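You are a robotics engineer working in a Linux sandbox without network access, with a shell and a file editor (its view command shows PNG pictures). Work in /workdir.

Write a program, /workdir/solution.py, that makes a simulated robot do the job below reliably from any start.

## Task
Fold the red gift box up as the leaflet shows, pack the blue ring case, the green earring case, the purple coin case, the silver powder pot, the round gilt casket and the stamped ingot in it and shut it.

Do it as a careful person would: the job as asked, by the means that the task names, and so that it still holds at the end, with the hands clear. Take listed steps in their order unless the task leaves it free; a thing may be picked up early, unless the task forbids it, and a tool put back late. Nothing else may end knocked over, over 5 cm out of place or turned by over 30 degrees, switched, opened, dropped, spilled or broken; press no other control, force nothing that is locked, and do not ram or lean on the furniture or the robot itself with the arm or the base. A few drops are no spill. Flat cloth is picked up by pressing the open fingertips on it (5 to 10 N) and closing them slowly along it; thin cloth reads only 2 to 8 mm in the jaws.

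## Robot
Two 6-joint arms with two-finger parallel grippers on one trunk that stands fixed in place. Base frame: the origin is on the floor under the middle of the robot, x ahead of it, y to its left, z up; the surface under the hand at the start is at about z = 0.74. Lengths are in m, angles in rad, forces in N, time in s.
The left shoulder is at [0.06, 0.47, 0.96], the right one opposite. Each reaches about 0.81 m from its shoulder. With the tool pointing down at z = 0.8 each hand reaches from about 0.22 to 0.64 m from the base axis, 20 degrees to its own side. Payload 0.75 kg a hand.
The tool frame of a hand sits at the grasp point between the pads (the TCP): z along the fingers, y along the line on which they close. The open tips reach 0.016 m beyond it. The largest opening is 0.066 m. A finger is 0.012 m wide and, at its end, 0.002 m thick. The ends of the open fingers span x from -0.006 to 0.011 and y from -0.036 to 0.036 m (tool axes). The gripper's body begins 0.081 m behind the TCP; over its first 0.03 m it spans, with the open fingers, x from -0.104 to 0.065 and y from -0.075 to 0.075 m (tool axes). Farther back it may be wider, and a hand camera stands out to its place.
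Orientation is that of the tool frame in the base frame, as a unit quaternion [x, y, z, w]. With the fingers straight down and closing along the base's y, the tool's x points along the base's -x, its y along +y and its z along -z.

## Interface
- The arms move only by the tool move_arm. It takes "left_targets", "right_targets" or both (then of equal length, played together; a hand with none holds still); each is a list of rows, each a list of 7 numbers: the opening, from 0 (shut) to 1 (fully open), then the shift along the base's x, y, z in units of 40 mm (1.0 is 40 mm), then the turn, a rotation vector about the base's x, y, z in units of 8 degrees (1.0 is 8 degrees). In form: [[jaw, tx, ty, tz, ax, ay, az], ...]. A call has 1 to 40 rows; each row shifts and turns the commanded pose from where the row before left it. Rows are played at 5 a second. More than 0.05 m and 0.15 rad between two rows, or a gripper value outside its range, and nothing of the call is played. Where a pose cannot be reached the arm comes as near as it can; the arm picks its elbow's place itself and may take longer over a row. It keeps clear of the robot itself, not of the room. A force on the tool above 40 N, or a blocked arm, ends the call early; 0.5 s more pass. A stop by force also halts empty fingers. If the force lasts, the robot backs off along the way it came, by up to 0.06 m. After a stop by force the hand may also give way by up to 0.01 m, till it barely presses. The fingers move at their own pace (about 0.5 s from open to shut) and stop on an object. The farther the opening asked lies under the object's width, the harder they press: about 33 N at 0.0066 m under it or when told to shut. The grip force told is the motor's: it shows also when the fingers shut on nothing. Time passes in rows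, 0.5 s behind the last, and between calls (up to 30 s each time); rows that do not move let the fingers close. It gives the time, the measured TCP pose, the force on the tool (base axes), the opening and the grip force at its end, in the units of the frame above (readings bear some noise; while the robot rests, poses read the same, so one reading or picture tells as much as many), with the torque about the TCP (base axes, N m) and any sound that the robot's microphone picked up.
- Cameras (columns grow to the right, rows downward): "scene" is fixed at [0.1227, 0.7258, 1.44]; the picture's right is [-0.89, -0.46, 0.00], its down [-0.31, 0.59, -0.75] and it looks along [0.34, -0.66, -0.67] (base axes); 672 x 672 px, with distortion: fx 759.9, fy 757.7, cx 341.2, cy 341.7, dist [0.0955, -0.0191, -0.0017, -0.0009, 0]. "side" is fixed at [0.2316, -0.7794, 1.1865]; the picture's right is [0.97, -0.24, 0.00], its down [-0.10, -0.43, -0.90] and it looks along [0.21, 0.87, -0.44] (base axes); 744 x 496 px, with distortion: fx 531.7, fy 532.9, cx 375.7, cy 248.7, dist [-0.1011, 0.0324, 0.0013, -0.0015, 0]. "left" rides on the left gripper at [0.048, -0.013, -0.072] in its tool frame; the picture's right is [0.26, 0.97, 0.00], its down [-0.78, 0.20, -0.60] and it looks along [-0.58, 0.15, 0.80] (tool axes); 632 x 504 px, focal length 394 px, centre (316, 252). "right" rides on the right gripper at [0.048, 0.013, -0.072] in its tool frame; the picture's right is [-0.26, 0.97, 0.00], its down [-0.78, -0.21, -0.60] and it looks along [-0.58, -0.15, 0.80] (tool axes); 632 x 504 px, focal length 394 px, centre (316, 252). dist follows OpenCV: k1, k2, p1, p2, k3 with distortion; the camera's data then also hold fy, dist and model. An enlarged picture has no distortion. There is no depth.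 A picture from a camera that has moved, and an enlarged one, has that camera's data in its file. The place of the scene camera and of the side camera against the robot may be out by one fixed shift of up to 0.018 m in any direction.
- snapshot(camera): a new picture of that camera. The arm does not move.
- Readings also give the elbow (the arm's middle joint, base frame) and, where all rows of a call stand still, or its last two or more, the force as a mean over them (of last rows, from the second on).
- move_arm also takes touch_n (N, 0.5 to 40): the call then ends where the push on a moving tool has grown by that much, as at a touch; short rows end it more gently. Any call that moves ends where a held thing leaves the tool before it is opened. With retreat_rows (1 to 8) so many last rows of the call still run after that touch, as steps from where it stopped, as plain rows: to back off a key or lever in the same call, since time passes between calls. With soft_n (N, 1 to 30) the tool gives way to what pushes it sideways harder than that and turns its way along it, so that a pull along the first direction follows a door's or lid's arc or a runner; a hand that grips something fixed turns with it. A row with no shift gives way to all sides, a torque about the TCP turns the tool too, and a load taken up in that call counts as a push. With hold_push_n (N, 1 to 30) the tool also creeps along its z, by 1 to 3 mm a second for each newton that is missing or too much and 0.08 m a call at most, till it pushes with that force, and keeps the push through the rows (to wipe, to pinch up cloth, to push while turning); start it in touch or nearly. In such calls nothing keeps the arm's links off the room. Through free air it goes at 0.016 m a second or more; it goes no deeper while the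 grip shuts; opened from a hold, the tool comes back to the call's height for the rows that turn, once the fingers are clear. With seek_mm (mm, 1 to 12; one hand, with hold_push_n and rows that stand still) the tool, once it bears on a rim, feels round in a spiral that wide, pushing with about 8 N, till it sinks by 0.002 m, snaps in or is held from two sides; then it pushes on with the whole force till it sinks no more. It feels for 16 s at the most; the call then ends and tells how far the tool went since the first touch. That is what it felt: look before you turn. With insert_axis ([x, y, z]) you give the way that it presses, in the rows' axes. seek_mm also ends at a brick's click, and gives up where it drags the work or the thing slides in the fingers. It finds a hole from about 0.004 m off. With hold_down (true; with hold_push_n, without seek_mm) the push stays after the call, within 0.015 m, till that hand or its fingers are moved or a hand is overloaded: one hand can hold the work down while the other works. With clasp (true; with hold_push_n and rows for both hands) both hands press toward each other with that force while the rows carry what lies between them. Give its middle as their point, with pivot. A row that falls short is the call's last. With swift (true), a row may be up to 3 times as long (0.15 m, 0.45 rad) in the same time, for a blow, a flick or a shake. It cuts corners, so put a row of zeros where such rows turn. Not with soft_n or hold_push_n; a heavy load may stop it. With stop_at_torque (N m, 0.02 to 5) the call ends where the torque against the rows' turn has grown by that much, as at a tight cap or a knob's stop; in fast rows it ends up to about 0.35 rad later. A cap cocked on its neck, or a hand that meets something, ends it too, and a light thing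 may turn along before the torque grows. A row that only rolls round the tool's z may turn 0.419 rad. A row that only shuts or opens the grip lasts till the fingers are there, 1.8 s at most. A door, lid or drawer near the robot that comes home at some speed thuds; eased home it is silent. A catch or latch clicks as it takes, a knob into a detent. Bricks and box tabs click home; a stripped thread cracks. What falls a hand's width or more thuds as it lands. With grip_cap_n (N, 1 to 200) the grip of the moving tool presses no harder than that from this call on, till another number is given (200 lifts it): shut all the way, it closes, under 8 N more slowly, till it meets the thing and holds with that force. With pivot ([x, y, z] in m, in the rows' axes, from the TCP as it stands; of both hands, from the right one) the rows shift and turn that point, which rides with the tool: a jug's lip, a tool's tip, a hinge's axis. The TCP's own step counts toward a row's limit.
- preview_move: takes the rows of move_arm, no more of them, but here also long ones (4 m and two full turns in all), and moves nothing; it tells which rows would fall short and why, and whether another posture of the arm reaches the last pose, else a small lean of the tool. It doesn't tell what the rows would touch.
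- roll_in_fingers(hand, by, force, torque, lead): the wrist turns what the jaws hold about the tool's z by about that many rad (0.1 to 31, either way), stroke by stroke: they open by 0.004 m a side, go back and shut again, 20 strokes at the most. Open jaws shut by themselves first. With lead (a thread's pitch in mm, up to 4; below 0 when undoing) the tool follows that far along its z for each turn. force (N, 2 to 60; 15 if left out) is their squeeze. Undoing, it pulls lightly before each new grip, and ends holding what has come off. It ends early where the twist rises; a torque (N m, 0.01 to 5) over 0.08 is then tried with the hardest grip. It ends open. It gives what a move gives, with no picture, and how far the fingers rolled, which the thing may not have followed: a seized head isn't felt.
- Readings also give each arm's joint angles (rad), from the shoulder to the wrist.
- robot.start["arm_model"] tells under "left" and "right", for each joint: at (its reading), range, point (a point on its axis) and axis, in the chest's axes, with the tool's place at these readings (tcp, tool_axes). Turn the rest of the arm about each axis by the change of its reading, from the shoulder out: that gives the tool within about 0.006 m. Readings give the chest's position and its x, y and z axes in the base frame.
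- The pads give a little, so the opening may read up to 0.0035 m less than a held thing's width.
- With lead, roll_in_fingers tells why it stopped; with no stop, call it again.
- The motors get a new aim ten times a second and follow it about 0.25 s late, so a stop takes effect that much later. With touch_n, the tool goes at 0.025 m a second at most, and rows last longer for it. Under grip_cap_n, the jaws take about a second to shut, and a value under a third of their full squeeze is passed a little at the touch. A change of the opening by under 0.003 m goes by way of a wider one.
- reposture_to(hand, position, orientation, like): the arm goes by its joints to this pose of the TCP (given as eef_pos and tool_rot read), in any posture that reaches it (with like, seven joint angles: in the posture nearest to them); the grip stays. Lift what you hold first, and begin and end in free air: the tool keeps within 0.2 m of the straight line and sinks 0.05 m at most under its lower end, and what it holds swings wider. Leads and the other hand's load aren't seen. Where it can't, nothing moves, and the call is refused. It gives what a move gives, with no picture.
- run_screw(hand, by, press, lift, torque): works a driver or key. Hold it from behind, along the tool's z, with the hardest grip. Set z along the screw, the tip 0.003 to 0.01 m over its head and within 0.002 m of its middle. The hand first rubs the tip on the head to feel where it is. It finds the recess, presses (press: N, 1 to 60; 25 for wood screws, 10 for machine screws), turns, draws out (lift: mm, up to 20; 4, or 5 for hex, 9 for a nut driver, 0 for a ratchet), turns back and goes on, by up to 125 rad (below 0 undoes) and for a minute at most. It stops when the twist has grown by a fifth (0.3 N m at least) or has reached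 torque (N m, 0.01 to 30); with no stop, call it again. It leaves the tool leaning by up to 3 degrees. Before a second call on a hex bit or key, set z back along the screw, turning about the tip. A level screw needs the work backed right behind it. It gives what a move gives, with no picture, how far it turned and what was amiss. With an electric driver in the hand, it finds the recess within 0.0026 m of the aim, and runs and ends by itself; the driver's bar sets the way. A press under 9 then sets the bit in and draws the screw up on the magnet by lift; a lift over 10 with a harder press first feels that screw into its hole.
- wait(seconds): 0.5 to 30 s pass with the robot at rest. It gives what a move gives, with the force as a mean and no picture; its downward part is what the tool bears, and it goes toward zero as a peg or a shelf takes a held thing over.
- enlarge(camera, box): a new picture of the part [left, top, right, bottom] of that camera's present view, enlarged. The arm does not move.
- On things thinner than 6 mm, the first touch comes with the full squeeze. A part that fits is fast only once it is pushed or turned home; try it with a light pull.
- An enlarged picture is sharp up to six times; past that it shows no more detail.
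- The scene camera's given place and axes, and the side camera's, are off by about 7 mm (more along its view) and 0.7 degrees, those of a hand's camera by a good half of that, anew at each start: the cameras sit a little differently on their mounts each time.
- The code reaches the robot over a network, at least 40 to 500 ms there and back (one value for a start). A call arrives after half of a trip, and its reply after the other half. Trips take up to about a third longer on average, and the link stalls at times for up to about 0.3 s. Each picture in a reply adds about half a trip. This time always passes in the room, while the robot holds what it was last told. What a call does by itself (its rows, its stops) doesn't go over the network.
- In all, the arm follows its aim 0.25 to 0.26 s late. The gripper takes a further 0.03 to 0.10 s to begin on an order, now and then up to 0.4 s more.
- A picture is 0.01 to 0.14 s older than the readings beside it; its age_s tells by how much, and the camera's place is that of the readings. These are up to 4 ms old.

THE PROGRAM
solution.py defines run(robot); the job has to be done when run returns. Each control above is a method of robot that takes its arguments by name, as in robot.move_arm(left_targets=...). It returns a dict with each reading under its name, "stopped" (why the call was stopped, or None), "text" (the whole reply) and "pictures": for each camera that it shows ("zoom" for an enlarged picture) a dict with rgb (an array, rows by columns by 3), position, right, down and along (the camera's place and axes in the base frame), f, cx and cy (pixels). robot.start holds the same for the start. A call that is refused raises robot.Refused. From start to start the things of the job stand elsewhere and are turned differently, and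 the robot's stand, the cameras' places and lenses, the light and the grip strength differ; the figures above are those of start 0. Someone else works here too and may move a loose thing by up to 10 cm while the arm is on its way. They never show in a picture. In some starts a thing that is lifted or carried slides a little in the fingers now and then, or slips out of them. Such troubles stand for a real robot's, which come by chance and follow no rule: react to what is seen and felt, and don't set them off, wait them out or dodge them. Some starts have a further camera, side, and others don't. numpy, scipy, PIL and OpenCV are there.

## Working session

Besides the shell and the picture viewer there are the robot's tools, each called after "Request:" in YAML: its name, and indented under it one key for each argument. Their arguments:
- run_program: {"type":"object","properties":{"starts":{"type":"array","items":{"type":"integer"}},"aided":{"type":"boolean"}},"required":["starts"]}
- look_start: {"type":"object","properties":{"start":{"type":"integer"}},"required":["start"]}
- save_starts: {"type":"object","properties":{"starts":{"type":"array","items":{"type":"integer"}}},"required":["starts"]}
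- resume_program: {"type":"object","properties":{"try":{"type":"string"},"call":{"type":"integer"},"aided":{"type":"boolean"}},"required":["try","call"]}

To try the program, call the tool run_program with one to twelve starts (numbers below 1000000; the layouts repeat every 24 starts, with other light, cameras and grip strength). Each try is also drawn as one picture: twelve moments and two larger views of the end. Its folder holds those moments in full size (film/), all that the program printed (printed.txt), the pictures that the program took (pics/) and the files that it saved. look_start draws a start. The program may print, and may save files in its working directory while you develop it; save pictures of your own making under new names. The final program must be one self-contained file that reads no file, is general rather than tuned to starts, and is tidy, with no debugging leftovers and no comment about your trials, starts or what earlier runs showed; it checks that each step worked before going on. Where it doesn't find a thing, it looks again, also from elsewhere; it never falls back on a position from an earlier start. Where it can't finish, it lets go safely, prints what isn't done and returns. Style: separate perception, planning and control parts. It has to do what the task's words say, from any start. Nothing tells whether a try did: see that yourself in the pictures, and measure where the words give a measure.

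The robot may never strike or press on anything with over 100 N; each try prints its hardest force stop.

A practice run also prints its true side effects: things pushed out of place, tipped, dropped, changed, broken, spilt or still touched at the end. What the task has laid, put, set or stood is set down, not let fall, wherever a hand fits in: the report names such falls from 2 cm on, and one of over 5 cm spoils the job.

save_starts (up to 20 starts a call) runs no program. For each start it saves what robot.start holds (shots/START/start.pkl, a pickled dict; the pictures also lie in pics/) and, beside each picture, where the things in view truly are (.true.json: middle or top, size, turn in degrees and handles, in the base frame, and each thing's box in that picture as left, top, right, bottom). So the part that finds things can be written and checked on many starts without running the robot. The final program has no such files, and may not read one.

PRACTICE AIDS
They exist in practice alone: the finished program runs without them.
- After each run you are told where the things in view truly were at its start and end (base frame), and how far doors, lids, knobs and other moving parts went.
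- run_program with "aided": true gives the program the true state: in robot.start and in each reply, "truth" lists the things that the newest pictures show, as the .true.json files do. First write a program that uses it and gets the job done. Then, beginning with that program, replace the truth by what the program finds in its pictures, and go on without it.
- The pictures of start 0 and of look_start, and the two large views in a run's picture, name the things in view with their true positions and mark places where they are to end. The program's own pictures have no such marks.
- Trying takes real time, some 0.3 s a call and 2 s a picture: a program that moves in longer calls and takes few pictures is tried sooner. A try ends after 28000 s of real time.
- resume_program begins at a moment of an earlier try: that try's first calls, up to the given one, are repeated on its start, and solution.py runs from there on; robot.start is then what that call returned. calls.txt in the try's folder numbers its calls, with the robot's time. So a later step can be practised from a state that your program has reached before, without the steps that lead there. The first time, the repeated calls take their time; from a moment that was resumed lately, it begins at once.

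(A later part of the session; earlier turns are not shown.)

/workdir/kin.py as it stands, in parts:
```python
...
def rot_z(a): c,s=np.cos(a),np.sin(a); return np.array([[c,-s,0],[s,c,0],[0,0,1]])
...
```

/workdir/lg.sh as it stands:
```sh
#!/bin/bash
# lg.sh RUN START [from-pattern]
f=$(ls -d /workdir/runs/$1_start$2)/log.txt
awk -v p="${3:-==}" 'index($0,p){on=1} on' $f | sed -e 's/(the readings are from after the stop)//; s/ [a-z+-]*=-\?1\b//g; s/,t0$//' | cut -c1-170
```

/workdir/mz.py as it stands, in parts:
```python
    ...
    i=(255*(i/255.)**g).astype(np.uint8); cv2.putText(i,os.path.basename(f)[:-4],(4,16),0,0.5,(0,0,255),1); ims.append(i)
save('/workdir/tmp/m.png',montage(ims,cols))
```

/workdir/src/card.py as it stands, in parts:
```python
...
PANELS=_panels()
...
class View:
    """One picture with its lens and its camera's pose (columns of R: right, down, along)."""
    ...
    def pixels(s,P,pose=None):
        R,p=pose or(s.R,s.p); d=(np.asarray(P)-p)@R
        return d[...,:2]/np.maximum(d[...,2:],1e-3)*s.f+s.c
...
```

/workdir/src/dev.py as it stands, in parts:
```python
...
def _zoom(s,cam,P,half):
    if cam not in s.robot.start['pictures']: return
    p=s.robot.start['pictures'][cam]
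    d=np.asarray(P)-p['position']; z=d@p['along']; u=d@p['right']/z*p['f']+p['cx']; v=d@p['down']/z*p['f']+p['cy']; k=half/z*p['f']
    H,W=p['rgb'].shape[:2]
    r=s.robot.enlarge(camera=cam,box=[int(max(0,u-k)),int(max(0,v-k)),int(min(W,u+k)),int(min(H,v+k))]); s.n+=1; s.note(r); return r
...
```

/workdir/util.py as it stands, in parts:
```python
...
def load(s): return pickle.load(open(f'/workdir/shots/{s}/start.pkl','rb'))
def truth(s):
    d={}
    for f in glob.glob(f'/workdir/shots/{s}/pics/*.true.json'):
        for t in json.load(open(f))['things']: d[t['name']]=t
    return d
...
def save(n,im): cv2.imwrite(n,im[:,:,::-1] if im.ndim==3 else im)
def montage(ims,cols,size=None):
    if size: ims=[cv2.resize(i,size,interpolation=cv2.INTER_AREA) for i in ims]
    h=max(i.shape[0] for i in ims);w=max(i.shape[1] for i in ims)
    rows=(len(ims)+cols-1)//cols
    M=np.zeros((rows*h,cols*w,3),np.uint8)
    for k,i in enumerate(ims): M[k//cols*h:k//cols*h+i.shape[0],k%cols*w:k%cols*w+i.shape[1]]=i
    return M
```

Request:
run_program:
  starts: [10,17,3,20]
  aided: true

```text
start 10: the program ran to its end; ended at 96 s after 52 calls; force stops 2, the hardest at 43 N; side effects: none; picture: runs/013_start10/film.png
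truly, at the start (base frame, m): red gift box middle [0.429, -0.106, 0.741], turned -8.0 degrees; blue ring case middle [0.502, 0.432, 0.75], turned 41.0 degrees; red gift box inside top [0.43, -0.104, 0.743], turned -8.0 degrees; green earring case middle [0.588, 0.188, 0.749], turned 24.0 degrees; purple coin case middle [0.424, -0.429, 0.748], turned 115.0 degrees; silver powder pot middle [0.426, 0.251, 0.75], turned -160.0 degrees; round gilt casket middle [0.608, -0.276, 0.75], turned -162.0 degrees; stamped ingot middle [0.428, -0.325, 0.748], turned -6.0 degrees; red gift box left lid wing middle [0.348, 0.091, 0.741], turned to 0.0 degrees (shut 90.0, open 0.0); red gift box inner wall middle [0.408, -0.251, 0.741], turned to -0.0 degrees (shut 90.0, open 0.0); red gift box wall top middle [0.412, -0.225, 0.741], turned to -0.0 degrees (shut 90.0, open 0.0); red gift box front wall middle [0.416, -0.198, 0.741], turned to -0.0 degrees (shut 90.0, open 0.0); red gift box left back ear middle [0.324, 0.003, 0.741], turned to 0.0 degrees (shut 90.0, open 0.0); red gift box lid middle [0.456, 0.072, 0.741], turned to -0.0 degrees (shut 90.0, open 0.0); red gift box right front ear middle [0.534, -0.218, 0.741], turned to -0.0 degrees (shut 90.0, open 0.0); red gift box lid flap middle [0.468, 0.154, 0.741], turned to 0.0 degrees (shut 90.0, open 0.0)
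truly, at the end (base frame, m): red gift box middle [0.423, -0.106, 0.742], turned -7.0 degrees; blue ring case middle [0.502, 0.432, 0.75], turned 41.0 degrees; red gift box inside top [0.423, -0.104, 0.743], turned -7.0 degrees; green earring case middle [0.588, 0.188, 0.749], turned 24.0 degrees; purple coin case middle [0.424, -0.429, 0.748], turned 115.0 degrees; silver powder pot middle [0.426, 0.251, 0.75], turned -160.0 degrees; round gilt casket middle [0.608, -0.276, 0.75], turned -162.0 degrees; stamped ingot middle [0.428, -0.325, 0.748], turned -6.0 degrees; red gift box inner wall middle [0.405, -0.25, 0.742], turned to -0.0 degrees (shut 90.0, open 0.0); red gift box left front ear middle [0.307, -0.187, 0.763], turned to -0.2 degrees (shut 90.0, open 0.0); red gift box wall top middle [0.408, -0.224, 0.742], turned to -0.0 degrees (shut 90.0, open 0.0); red gift box front wall middle [0.412, -0.198, 0.742], turned to 0.0 degrees (shut 90.0, open 0.0); red gift box lid flap middle [0.455, 0.156, 0.742], turned to 0.2 degrees (shut 90.0, open 0.0); red gift box left side middle [0.319, -0.093, 0.764], turned to 69.5 degrees (shut 90.0, open 0.0); red gift box right front ear middle [0.531, -0.214, 0.742], turned to 0.0 degrees (shut 90.0, open 0.0); red gift box left lid wing middle [0.336, 0.09, 0.742], turned to 0.3 degrees (shut 90.0, open 0.0)
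truly, parts that move: red gift box left lid wing turns from 90 (shut) to 0 (open) degrees: 0 at the start, 0 to 0.3 on the way, 0.3 at the end; red gift box inner wall turns from 90 (shut) to 0 (open) degrees: -0 at the start, -0 to -0 on the way, -0 at the end; red gift box wall top turns from 90 (shut) to 0 (open) degrees: -0 at the start, -0 to -0 on the way, -0 at the end; red gift box front wall turns from 90 (shut) to 0 (open) degrees: -0 at the start, -0 to 0.1 on the way, 0 at the end; red gift box left back ear turns from 90 (shut) to 0 (open) degrees: 0 at the start, -0.2 to 0.1 on the way, -0.2 at the end; red gift box lid turns from 90 (shut) to 0 (open) degrees: -0 at the start, -0 to -0 on the way, 0 at the end; red gift box right front ear turns from 90 (shut) to 0 (open) degrees: -0 at the start, -0 to -0 on the way, 0 at the end; red gift box lid flap turns from 90 (shut) to 0 (open) degrees: 0 at the start, 0 to 0.2 on the way, 0.2 at the end

start 17: the program ran to its end; ended at 93 s after 57 calls; force stops 2, the hardest at 43 N; side effects: none; picture: runs/013_start17/film.png
truly, at the start (base frame, m): red gift box middle [0.425, -0.102, 0.741], turned -8.0 degrees; blue ring case middle [0.431, 0.284, 0.75], turned 10.0 degrees; red gift box inside top [0.425, -0.1, 0.743], turned -8.0 degrees; green earring case middle [0.482, 0.399, 0.749], turned 10.0 degrees; purple coin case middle [0.339, -0.318, 0.748], turned -168.0 degrees; silver powder pot middle [0.527, 0.249, 0.75], turned -57.0 degrees; round gilt casket middle [0.405, -0.377, 0.75], turned 22.0 degrees; stamped ingot middle [0.481, -0.408, 0.748], turned 6.0 degrees; red gift box left lid wing middle [0.343, 0.095, 0.741], turned to 0.0 degrees (shut 90.0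, open 0.0); red gift box left back ear middle [0.32, 0.007, 0.741], turned to 0.0 degrees (shut 90.0, open 0.0); red gift box lid middle [0.452, 0.076, 0.741], turned to -0.0 degrees (shut 90.0, open 0.0); red gift box lid flap middle [0.464, 0.158, 0.741], turned to 0.0 degrees (shut 90.0, open 0.0); red gift box inner wall middle [0.404, -0.247, 0.741], turned to -0.0 degrees (shut 90.0, open 0.0); red gift box wall top middle [0.408, -0.22, 0.741], turned to -0.0 degrees (shut 90.0, open 0.0); red gift box front wall middle [0.412, -0.194, 0.741], turned to -0.0 degrees (shut 90.0, open 0.0); red gift box left front ear middle [0.293, -0.178, 0.741], turned to -0.0 degrees (shut 90.0, open 0.0)
truly, at the end (base frame, m): red gift box middle [0.439, -0.098, 0.742], turned -8.0 degrees; blue ring case middle [0.431, 0.284, 0.75], turned 10.0 degrees; red gift box inside top [0.44, -0.097, 0.743], turned -8.0 degrees; green earring case middle [0.482, 0.399, 0.749], turned 10.0 degrees; purple coin case middle [0.339, -0.318, 0.748], turned -168.0 degrees; silver powder pot middle [0.527, 0.249, 0.75], turned -57.0 degrees; round gilt casket middle [0.405, -0.377, 0.75], turned 22.0 degrees; stamped ingot middle [0.481, -0.408, 0.748], turned 6.0 degrees; red gift box inner wall middle [0.42, -0.243, 0.742], turned to -0.0 degrees (shut 90.0, open 0.0); red gift box wall top middle [0.424, -0.217, 0.742], turned to -0.0 degrees (shut 90.0, open 0.0); red gift box left front ear middle [0.311, -0.177, 0.752], turned to 0.0 degrees (shut 90.0, open 0.0); red gift box front wall middle [0.427, -0.19, 0.742], turned to 0.0 degrees (shut 90.0, open 0.0); red gift box lid flap middle [0.474, 0.163, 0.742], turned to 0.1 degrees (shut 90.0, open 0.0); red gift box right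 front ear middle [0.546, -0.208, 0.742], turned to 0.0 degrees (shut 90.0, open 0.0); red gift box left side middle [0.323, -0.083, 0.753], turned to 27.8 degrees (shut 90.0, open 0.0); red gift box left lid wing middle [0.355, 0.098, 0.742], turned to 0.3 degrees (shut 90.0, open 0.0)
truly, parts that move: red gift box left lid wing turns from 90 (shut) to 0 (open) degrees: 0 at the start, 0 to 0.3 on the way, 0.3 at the end; red gift box left back ear turns from 90 (shut) to 0 (open) degrees: 0 at the start, 0 to 0.1 on the way, 0.1 at the end; red gift box lid turns from 90 (shut) to 0 (open) degrees: -0 at the start, -0.1 to 0.1 on the way, 0.1 at the end; red gift box lid flap turns from 90 (shut) to 0 (open) degrees: 0 at the start, 0 to 0.1 on the way, 0.1 at the end; red gift box inner wall turns from 90 (shut) to 0 (open) degrees: -0 at the start, -0 to -0 on the way, -0 at the end; red gift box wall top turns from 90 (shut) to 0 (open) degrees: -0 at the start, -0 to -0 on the way, -0 at the end; red gift box front wall turns from 90 (shut) to 0 (open) degrees: -0 at the start, -0 to 0.1 on the way, 0 at the end; red gift box left front ear turns from 90 (shut) to 0 (open) degrees: -0 at the start, -0 to -0 on the way, 0 at the end

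start 3: the program ran to its end; ended at 91 s after 52 calls; force stops 2, the hardest at 40 N; side effects: none; picture: runs/013_start3/film.png
truly, at the start (base frame, m): red gift box middle [0.447, -0.121, 0.741], turned -11.0 degrees; blue ring case middle [0.544, 0.217, 0.75], turned 103.0 degrees; red gift box inside top [0.447, -0.119, 0.743], turned -11.0 degrees; green earring case middle [0.403, 0.402, 0.749], turned 153.0 degrees; purple coin case middle [0.437, -0.362, 0.748], turned 47.0 degrees; silver powder pot middle [0.365, 0.329, 0.75], turned 140.0 degrees; round gilt casket middle [0.416, -0.472, 0.75], turned 180.0 degrees; stamped ingot middle [0.536, -0.367, 0.748], turned -124.0 degrees; red gift box wall top middle [0.425, -0.238, 0.741], turned to -0.0 degrees (shut 90.0, open 0.0); red gift box left lid wing middle [0.373, 0.079, 0.741], turned to 0.0 degrees (shut 90.0, open 0.0); red gift box front wall middle [0.43, -0.212, 0.741], turned to -0.0 degrees (shut 90.0, open 0.0); red gift box inner wall middle [0.42, -0.264, 0.741], turned to -0.0 degrees (shut 90.0, open 0.0); red gift box left back ear middle [0.346, -0.008, 0.741], turned to 0.0 degrees (shut 90.0, open 0.0); red gift box left front ear middle [0.312, -0.192, 0.741], turned to -0.0 degrees (shut 90.0, open 0.0); red gift box lid middle [0.48, 0.056, 0.741], turned to -0.0 degrees (shut 90.0, open 0.0); red gift box right front ear middle [0.547, -0.236, 0.741], turned to -0.0 degrees (shut 90.0, open 0.0)
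truly, at the end (base frame, m): red gift box middle [0.469, -0.121, 0.741], turned -9.0 degrees; blue ring case middle [0.544, 0.217, 0.75], turned 103.0 degrees; red gift box inside top [0.47, -0.12, 0.743], turned -9.0 degrees; green earring case middle [0.403, 0.402, 0.749], turned 153.0 degrees; purple coin case middle [0.437, -0.362, 0.748], turned 47.0 degrees; silver powder pot middle [0.365, 0.329, 0.75], turned 140.0 degrees; round gilt casket middle [0.416, -0.472, 0.75], turned 180.0 degrees; stamped ingot middle [0.536, -0.367, 0.748], turned -124.0 degrees; red gift box inner wall middle [0.448, -0.266, 0.742], turned to -0.0 degrees (shut 90.0, open 0.0); red gift box left front ear middle [0.337, -0.197, 0.742], turned to 0.1 degrees (shut 90.0, open 0.0); red gift box wall top middle [0.452, -0.24, 0.742], turned to -0.0 degrees (shut 90.0, open 0.0); red gift box front wall middle [0.456, -0.213, 0.742], turned to 0.0 degrees (shut 90.0, open 0.0); red gift box left side middle [0.35, -0.104, 0.742], turned to 0.2 degrees (shut 90.0, open 0.0); red gift box right front ear middle [0.574, -0.233, 0.742], turned to 0.1 degrees (shut 90.0, open 0.0); red gift box left lid wing middle [0.398, 0.075, 0.757], turned to 64.6 degrees (shut 90.0, open 0.0); red gift box lid flap middle [0.508, 0.139, 0.742], turned to 0.6 degrees (shut 90.0, open 0.0)
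truly, parts that move: red gift box wall top turns from 90 (shut) to 0 (open) degrees: -0 at the start, -0 to -0 on the way, -0 at the end; red gift box left lid wing turns from 90 (shut) to 0 (open) degrees: 0 at the start, 0 to 119.5 on the way, 64.6 at the end; red gift box front wall turns from 90 (shut) to 0 (open) degrees: -0 at the start, -0 to 0.1 on the way, 0 at the end; red gift box inner wall turns from 90 (shut) to 0 (open) degrees: -0 at the start, -0 to -0 on the way, -0 at the end; red gift box left back ear turns from 90 (shut) to 0 (open) degrees: 0 at the start, 0 to 0.3 on the way, 0.3 at the end; red gift box left front ear turns from 90 (shut) to 0 (open) degrees: -0 at the start, -0 to 0.1 on the way, 0.1 at the end; red gift box lid turns from 90 (shut) to 0 (open) degrees: -0 at the start, -0 to 0.1 on the way, 0 at the end; red gift box right front ear turns from 90 (shut) to 0 (open) degrees: -0 at the start, -0 to 0.1 on the way, 0.1 at the end

start 20: the program ran to its end; ended at 144 s after 77 calls; force stops 3, the hardest at 44 N; side effects: none; picture: runs/013_start20/film.png
truly, at the start (base frame, m): red gift box middle [0.45, -0.073, 0.741], turned -2.0 degrees; blue ring case middle [0.611, 0.303, 0.75], turned 32.0 degrees; red gift box inside top [0.45, -0.072, 0.743], turned -2.0 degrees; green earring case middle [0.445, 0.317, 0.749], turned -61.0 degrees; purple coin case middle [0.368, -0.409, 0.748], turned 10.0 degrees; silver powder pot middle [0.395, 0.393, 0.75], turned -15.0 degrees; round gilt casket middle [0.665, -0.326, 0.75], turned -113.0 degrees; stamped ingot middle [0.497, -0.338, 0.748], turned -84.0 degrees; red gift box left lid wing middle [0.348, 0.114, 0.741], turned to 0.0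 degrees (shut 90.0, open 0.0); red gift box left back ear middle [0.334, 0.024, 0.741], turned to 0.0 degrees (shut 90.0, open 0.0); red gift box lid middle [0.458, 0.107, 0.741], turned to -0.0 degrees (shut 90.0, open 0.0); red gift box lid flap middle [0.461, 0.19, 0.741], turned to 0.0 degrees (shut 90.0, open 0.0); red gift box left front ear middle [0.327, -0.163, 0.741], turned to -0.0 degrees (shut 90.0, open 0.0); red gift box back wall middle [0.454, 0.019, 0.741], turned to -0.0 degrees (shut 90.0, open 0.0); red gift box wall top middle [0.446, -0.193, 0.741], turned to -0.0 degrees (shut 90.0, open 0.0); red gift box inner wall middle [0.445, -0.219, 0.741], turned to -0.0 degrees (shut 90.0, open 0.0)
truly, at the end (base frame, m): red gift box middle [0.447, -0.082, 0.742], turned -2.0 degrees; blue ring case middle [0.611, 0.303, 0.75], turned 32.0 degrees; red gift box inside top [0.447, -0.081, 0.743], turned -2.0 degrees; green earring case middle [0.445, 0.317, 0.749], turned -61.0 degrees; purple coin case middle [0.368, -0.409, 0.748], turned 10.0 degrees; silver powder pot middle [0.395, 0.393, 0.75], turned -15.0 degrees; round gilt casket middle [0.665, -0.326, 0.75], turned -113.0 degrees; stamped ingot middle [0.497, -0.338, 0.748], turned -84.0 degrees; red gift box inner wall middle [0.442, -0.228, 0.742], turned to 0.0 degrees (shut 90.0, open 0.0); red gift box left front ear middle [0.324, -0.172, 0.746], turned to 0.3 degrees (shut 90.0, open 0.0); red gift box wall top middle [0.443, -0.202, 0.741], turned to 0.0 degrees (shut 90.0, open 0.0); red gift box front wall middle [0.444, -0.175, 0.742], turned to 0.0 degrees (shut 90.0, open 0.0); red gift box lid flap middle [0.458, 0.181, 0.742], turned to 0.7 degrees (shut 90.0, open 0.0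); red gift box left lid wing middle [0.359, 0.105, 0.759], turned to 77.5 degrees (shut 90.0, open 0.0); red gift box left side middle [0.328, -0.077, 0.745], turned to 9.5 degrees (shut 90.0, open 0.0); red gift box lid middle [0.455, 0.098, 0.741], turned to 0.2 degrees (shut 90.0, open 0.0)
truly, parts that move: red gift box left lid wing turns from 90 (shut) to 0 (open) degrees: 0 at the start, 0 to 132.1 on the way, 77.5 at the end; red gift box left back ear turns from 90 (shut) to 0 (open) degrees: 0 at the start, 0 to 0.3 on the way, 0.2 at the end; red gift box lid turns from 90 (shut) to 0 (open) degrees: -0 at the start, -0 to 0.2 on the way, 0.2 at the end; red gift box lid flap turns from 90 (shut) to 0 (open) degrees: 0 at the start, 0 to 0.7 on the way, 0.7 at the end; red gift box left front ear turns from 90 (shut) to 0 (open) degrees: -0 at the start, -0 to 0.4 on the way, 0.3 at the end; red gift box back wall turns from 90 (shut) to 0 (open) degrees: -0 at the start, -0.2 to 0.1 on the way, -0.2 at the end; red gift box wall top turns from 90 (shut) to 0 (open) degrees: -0 at the start, -0 to -0 on the way, 0 at the end; red gift box inner wall turns from 90 (shut) to 0 (open) degrees: -0 at the start, -0 to -0 on the way, 0 at the end
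```

```bash
cd /workdir && for s in 10 20; do ./lg.sh 013 $s | grep -v look | cut -c1-140; done
```

```text
== side- right lean 10 F 24 N 12 extra 1.5
#20 press r e[0.2 -1.5 -1.0] r[0.0 -0.0 0.0] F[-1 -2 27] o60.4 g0 |  B[0.429, -0.106, 0.741],-8
#21 shut r e[0.4 -1.3 -0.8] r[-0.1 -0.0 0.4] F[-5 -8 28] o53.7 g9 |  B[0.429, -0.106, 0.741],-8
#22 turn15 r e[0.4 -0.6 -0.7] r[-0.0 -0.3 0.3] F[-5 -7 26] o51.9 g9 | side-=21 B[0.429, -0.106, 0.741],-8
#23 turn45 r e[-4.0 0.2 -2.4] r[-0.3 0.2 0.4] F[-0 0 24] o44.1 g9 | side-=49 B[0.43, -0.106, 0.741],-8
#25 back r e[-6.9 -1.1 -0.1] r[-0.4 0.7 -0.2] F[-0 2 22] o57.1 g0 | side-=16 B[0.43, -0.106, 0.742],-8
#26 shut r e[-6.7 -1.0 -0.4] r[-0.3 0.6 0.0] F[-8 -10 30] o43.7 g9 | side-=16 B[0.43, -0.106, 0.742],-8
#27 turn15 r e[-6.4 -0.1 0.1] r[-0.2 0.5 0.1] F[-8 -8 29] o43.4 g10 | side-=31 B[0.43, -0.106, 0.741],-8
#28 turn45 r e[-5.6 0.7 0.3] r[-0.3 0.4 0.5] F[-9 -8 28] o42.7 g10 | side-=61 B[0.431, -0.106, 0.741],-8
#30 back r e[-5.5 -1.0 -0.6] r[-0.0 0.3 0.8] F[0 6 16] o57.5 g0 | side-=28 B[0.431, -0.106, 0.741],-8
#31 shut r e[-4.2 -0.8 -0.6] r[-0.3 0.4 0.6] F[-5 -5 29] o39.6 g10 | side-=28 B[0.43, -0.106, 0.742],-8
#32 turn40 r e[-5.3 0.8 -0.3] r[0.2 -0.3 1.3] F[-7 -5 25] o38.1 g10 | side-=68 B[0.43, -0.106, 0.741],-8
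#33 squeeze r e[-6.2 -1.7 12.1] r[0.5 0.5 -0.1] F[8 7 -4] o2.0 g33 | side-=130 B[0.413, -0.106, 0.741],-8
   TEXT stopped in row 3 (right hand): the force on the tool passed its limit at 43 N ; the commanded pose is now the measured one
#36 open r e[-4.4 3.9 6.3] r[0.3 -0.2 0.9] F[8 9 -7] o55.1 g0 | side-=70 B[0.42, -0.102, 0.741],-7
#37 out r e[-1.7 5.5 8.7] r[0.8 -0.7 0.5] F[1 2 -6] o55.1 g0 | side-=70 B[0.42, -0.102, 0.741],-7
== wing- left lean 10 F 24 N 12 extra 1.5
#45 press l e[-1.3 1.3 1.2] r[0.0 0.3 0.5] F[-4 5 36] o51.9 g1 | side-=70 B[0.42, -0.102, 0.741],-7
#46 shut l e[-7.9 1.2 0.9] r[0.5 1.2 0.8] F[-3 2 4] o44.9 g1 | side-=70 B[0.42, -0.102, 0.742],-7
   TEXT stopped in row 4 (left hand): the force on the tool passed its limit at 40 N ; the commanded pose is now the measured one
#47 turn15 l e[6.4 2.1 -3.1] r[-0.3 -0.4 0.9] F[5 -3 11] o23.4 g0 | side-=70 B[0.418, -0.1, 0.742],-6
#48 open l e[2.9 -2.2 2.2] r[-0.5 -0.5 0.8] F[10 -7 -5] o55.4 g0 | side-=70 B[0.423, -0.106, 0.742],-7
#49 out l e[6.7 -2.7 4.1] r[-1.2 -0.7 0.7] F[0 -1 -6] o55.4 g0 | side-=70 B[0.423, -0.106, 0.742],-7
== side- right lean 10 F 28 N 14 extra 1.5
#20 press r e[0.3 -0.1 0.7] r[0.1 0.0 -0.1] F[-1 -2 34] o59.8 g0 |  B[0.451, -0.073, 0.741],-2
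#21 shut r e[0.5 -0.4 0.5] r[0.0 -0.2 0.0] F[-7 -10 31] o53.4 g12 |  B[0.451, -0.073, 0.741],-2
#22 turn15 r e[0.9 -0.2 0.4] r[-0.1 -0.1 0.0] F[-8 -10 31] o52.4 g13 | side-=23 B[0.451, -0.073, 0.741],-2
#23 turn45 r e[-4.0 -0.6 -1.9] r[-0.5 0.7 0.8] F[-13 -11 30] o43.6 g13 | side-=51 B[0.451, -0.073, 0.741],-2
#25 back r e[4.0 0.7 21.8] r[-1.1 47.0 -0.6] F[1 0 1] o49.9 g0 | side-=22 B[0.451, -0.073, 0.741],-2
   TEXT stopped in row 2 (right hand): the force on the tool passed its limit at 44 N ; the commanded pose is now the measured one
#26 shut r e[4.8 1.0 6.3] r[0.6 -0.9 0.7] F[3 3 -5] o0.1 g11 | side-=17 B[0.451, -0.073, 0.741],-2
#27 turn15 r e[1.5 -2.5 0.3] r[0.1 0.1 0.4] F[-8 -9 26] o0.1 g11 | side-=17 B[0.451, -0.073, 0.741],-2
#28 turn45 r e[2.0 -2.5 -0.1] r[-0.7 0.1 -0.1] F[-10 -10 26] o0.1 g11 | side-=17 B[0.451, -0.073, 0.741],-2
#30 back r e[4.9 -2.7 0.4] r[0.1 -0.2 0.6] F[9 11 13] o58.0 g3 |  B[0.446, -0.079, 0.742],-2
#31 shut r e[-4.0 0.9 1.2] r[0.0 0.4 0.9] F[-6 -5 26] o23.5 g7 |  B[0.451, -0.075, 0.741],-2
#32 turn45 r e[6.0 -5.4 -7.9] r[-0.3 -0.9 -0.5] F[-5 -4 14] o0.0 g14 | side-=10 B[0.442, -0.08, 0.741],-2
#33 squeeze r e[0.8 -5.3 -2.9] r[-1.0 0.3 0.0] F[-11 -10 24] o0.0 g14 | side-=10 B[0.442, -0.08, 0.741],-2
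#36 back r e[1.2 -1.2 0.7] r[0.0 0.1 0.7] F[6 9 12] o57.6 g2 |  B[0.442, -0.08, 0.741],-2
#37 shut r e[-20.2 -0.7 1.2] r[-0.8 1.0 0.3] F[-1 -0 3] o42.6 g0 | B[0.443, -0.08, 0.741],-2
   TEXT stopped in row 4 (right hand): the force on the tool passed its limit at 40 N ; the commanded pose is now the measured one
#38 turn45 r e[2.0 -5.3 -13.8] r[-1.4 -0.5 -1.0] F[-6 -6 11] o1.0 g0 | side-=9 B[0.436, -0.084, 0.741],-3
#39 squeeze r e[-6.1 -1.9 -3.0] r[-1.9 0.8 0.1] F[-15 -12 26] o0.1 g0 | side-=9 B[0.436, -0.084, 0.741],-3
#42 open r e[2.2 2.6 1.7] r[0.1 -0.2 -0.8] F[14 12 -6] o55.6 g0 | side-=9 B[0.436, -0.084, 0.741],-3
#43 out r e[6.0 4.3 9.4] r[0.5 -1.0 -0.6] F[-16 -12 2] o55.6 g0 | side-=9 B[0.436, -0.084, 0.741],-3
== wing- left lean 10 F 28 N 14 extra 1.5
#51 press l e[0.7 1.5 -0.1] r[0.3 0.2 -0.1] F[-7 7 30] o52.4 g1 | side-=9 B[0.436, -0.084, 0.742],-3
#52 shut l e[0.9 1.3 0.1] r[0.4 0.1 -0.1] F[-7 6 33] o45.2 g12 | side-=9 B[0.436, -0.084, 0.742],-3
#53 turn15 l e[0.6 1.6 -0.5] r[0.1 0.4 -0.4] F[-9 8 30] o44.0 g13 | wing-=24 side-=9 B[0.436, -0.084, 0.742],-3
#54 turn45 l e[-4.4 1.6 -2.8] r[0.2 0.8 -1.2] F[-11 9 28] o35.6 g13 | wing-=51 side-=9 B[0.436, -0.084, 0.742],-3
#56 back l e[-5.5 -0.0 0.3] r[0.4 1.1 0.4] F[-0 -1 27] o48.6 g0 | wing-=23 side-=9 B[0.436, -0.084, 0.742],-3
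#57 shut l e[-8.0 -0.9 0.2] r[0.5 0.7 -0.3] F[-1 -1 3] o49.5 g0 | wing-=23 side-=9 B[0.439, -0.086, 0.742],-3
   TEXT stopped in row 6 (left hand): the force on the tool passed its limit at 40 N ; the commanded pose is now the measured one
#58 turn15 l e[4.2 3.4 1.1] r[-0.6 -0.2 0.1] F[-4 4 19] o27.8 g14 | wing-=42 side-=9 B[0.44, -0.083, 0.742],-3
#59 turn45 l e[-0.5 1.8 4.8] r[-0.3 0.2 -0.2] F[-13 9 25] o27.8 g13 | wing-=72 side-=9 B[0.442, -0.084, 0.742],-3
#61 back l e[0.7 4.1 0.2] r[-0.1 0.5 0.2] F[8 -9 8] o50.2 g1 | wing-=35 side-=9 B[0.442, -0.081, 0.742],-3
#62 shut l e[2.6 4.8 -0.1] r[0.2 0.3 -0.3] F[-2 3 17] o21.6 g3 | wing-=57 side-=9 B[0.44, -0.08, 0.742],-3
#63 turn45 l e[3.8 5.7 -7.5] r[0.2 -0.9 0.2] F[-9 5 12] o3.2 g14 | wing-=126 side-=9 B[0.439, -0.079, 0.742],-2
#64 squeeze l e[-0.2 5.1 -2.8] r[0.6 0.2 0.0] F[-14 10 19] o2.6 g13 | wing-=128 side-=9 B[0.439, -0.08, 0.742],-3
#67 back l e[2.1 6.2 0.1] r[-0.1 0.2 0.3] F[10 -10 8] o50.2 g2 | wing-=73 side-=9 B[0.439, -0.076, 0.742],-2
#68 shut l e[1.5 3.6 -0.2] r[0.2 0.3 -0.3] F[1 -0 19] o9.7 g7 | wing-=84 side-=9 B[0.442, -0.079, 0.741],-2
#69 turn45 l e[3.1 3.7 -3.5] r[-0.0 -0.3 0.3] F[-9 6 18] o2.4 g14 | wing-=130 side-=9 B[0.442, -0.079, 0.742],-2
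#70 squeeze l e[2.8 3.7 -3.0] r[-0.1 0.1 0.3] F[-10 7 19] o1.7 g33 | wing-=132 side-=9 B[0.442, -0.079, 0.742],-2
#73 open l e[6.2 -0.3 6.4] r[-1.1 -0.1 1.0] F[15 -10 -6] o55.2 g0 | wing-=78 side-=10 B[0.447, -0.082, 0.742],-2
#74 out l e[8.4 -1.0 13.3] r[-1.2 -0.8 1.4] F[-17 8 2] o55.2 g0 | wing-=78 side-=10 B[0.447, -0.082, 0.742],-2
```

```bash
cd /workdir
cat util.py | head -60; cat lib.py
```

```text
import numpy as np, cv2, json, pickle, glob
def load(s): return pickle.load(open(f'/workdir/shots/{s}/start.pkl','rb'))
def truth(s):
    d={}
    for f in glob.glob(f'/workdir/shots/{s}/pics/*.true.json'):
        for t in json.load(open(f))['things']: d[t['name']]=t
    return d
def loadpic(path):
    p=json.load(open(path[:-4]+'.json'))
    for k in ('position','right','down','along','dist'):
        if k in p: p[k]=np.array(p[k])
    p['rgb']=cv2.imread(path)[:,:,::-1].copy()
    return p
def proj(p,P):
    P=np.asarray(P,float)-p['position']
    x=P@p['right'];y=P@p['down'];z=P@p['along']
    x=x/z;y=y/z
    if p.get('dist') is not None:
        k1,k2,p1,p2,k3=p['dist']; r2=x*x+y*y; g=1+k1*r2+k2*r2*r2+k3*r2**3
        x,y=x*g+2*p1*x*y+p2*(r2+2*x*x), y*g+p1*(r2+2*y*y)+2*p2*x*y
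    return np.stack([x*p['f']+p['cx'],y*p.get('fy',p['f'])+p['cy']],-1)
def topdown(p,c,yaw,xr,yr,res,z=0.743):
    xs=np.arange(xr[0],xr[1],res); ys=np.arange(yr[0],yr[1],res)
    X,Y=np.meshgrid(xs,ys)
    cs,sn=np.cos(yaw),np.sin(yaw)
    P=np.stack([c[0]+cs*X-sn*Y,c[1]+sn*X+cs*Y,np.full_like(X,z)],-1)
    uv=proj(p,P).astype(np.float32)-0.5
    return cv2.remap(p['rgb'],uv[...,0],uv[...,1],cv2.INTER_LINEAR)
def save(n,im): cv2.imwrite(n,im[:,:,::-1] if im.ndim==3 else im)
def montage(ims,cols,size=None):
    if size: ims=[cv2.resize(i,size,interpolation=cv2.INTER_AREA) for i in ims]
    h=max(i.shape[0] for i in ims);w=max(i.shape[1] for i in ims)
    rows=(len(ims)+cols-1)//cols
    M=np.zeros((rows*h,cols*w,3),np.uint8)
    for k,i in enumerate(ims): M[k//cols*h:k//cols*h+i.shape[0],k%cols*w:k%cols*w+i.shape[1]]=i
    return M
import os
for f in ('kin','geo','card','est','ctl','job'): exec(open(f'/workdir/src/{f}.py').read())
from util import *
np.set_printoptions(precision=3,suppress=True,linewidth=200)
def overlay(v,cam,angles,k=1,info=None):
    im=cv2.resize(v.rgb,None,fx=k,fy=k,interpolation=cv2.INTER_CUBIC).copy()
    idx,uv,n=outline(v,cam,panel_poses(angles))
    for p in uv: cv2.circle(im,tuple(np.round(((p+0.5)*k-0.5)*16).astype(int).tolist()),16,(0,255,255),-1,cv2.LINE_AA,4)
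    return im
```

```bash
cd /workdir && cat > lay.py <<'EOF'
from lib import *
ims=[]
for s in range(24):
    T=truth(s)
    if s+24<40:
        for k,v in truth(s+24).items(): T.setdefault(k,v)
    st=load(s); views=[View(p) for k,p in st['pictures'].items() if k in('scene','side')]
    res=0.004; X,Y=np.meshgrid(np.arange(0.85,0.2,-res),np.arange(0.55,-0.55,-res),indexing='ij'); P=np.stack([X,Y,0*X+0.74],-1)
    v=views[0]; im=cv2.remap(v.rgb,*[v.pixels(P)[...,i].astype(np.float32) for i in(0,1)],cv2.INTER_LINEAR); im=(im*0.8).astype(np.uint8)
    px=lambda p:np.round(np.stack([(0.55-p[...,1])/res,(0.85-p[...,0])/res],-1)).astype(np.int32)
    b=T['red gift box']
    for c,yaw,col in((b['centre'][:2],b['yaw'],(255,255,0)),((0.42,-0.05),0,(0,255,255))):
        for _,_,_,polys in PANELS.values():
            cv2.polylines(im,[px(np.array(polys[0])/1000@rot_z(np.radians(yaw))[:2,:2].T+c)],True,col,1) if col[0] or _ is not None else 0
    for n,t in T.items():
        if not n.startswith('red'): cv2.circle(im,tuple(px(np.array(t['centre'])).tolist()),6,(0,255,0),1)
    cv2.putText(im,str(s),(3,14),0,0.5,(255,255,255),1); ims.append(im)
save('tmp/m.png',montage(ims,4))
EOF
python3 lay.py
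```

```text
(no output)
```

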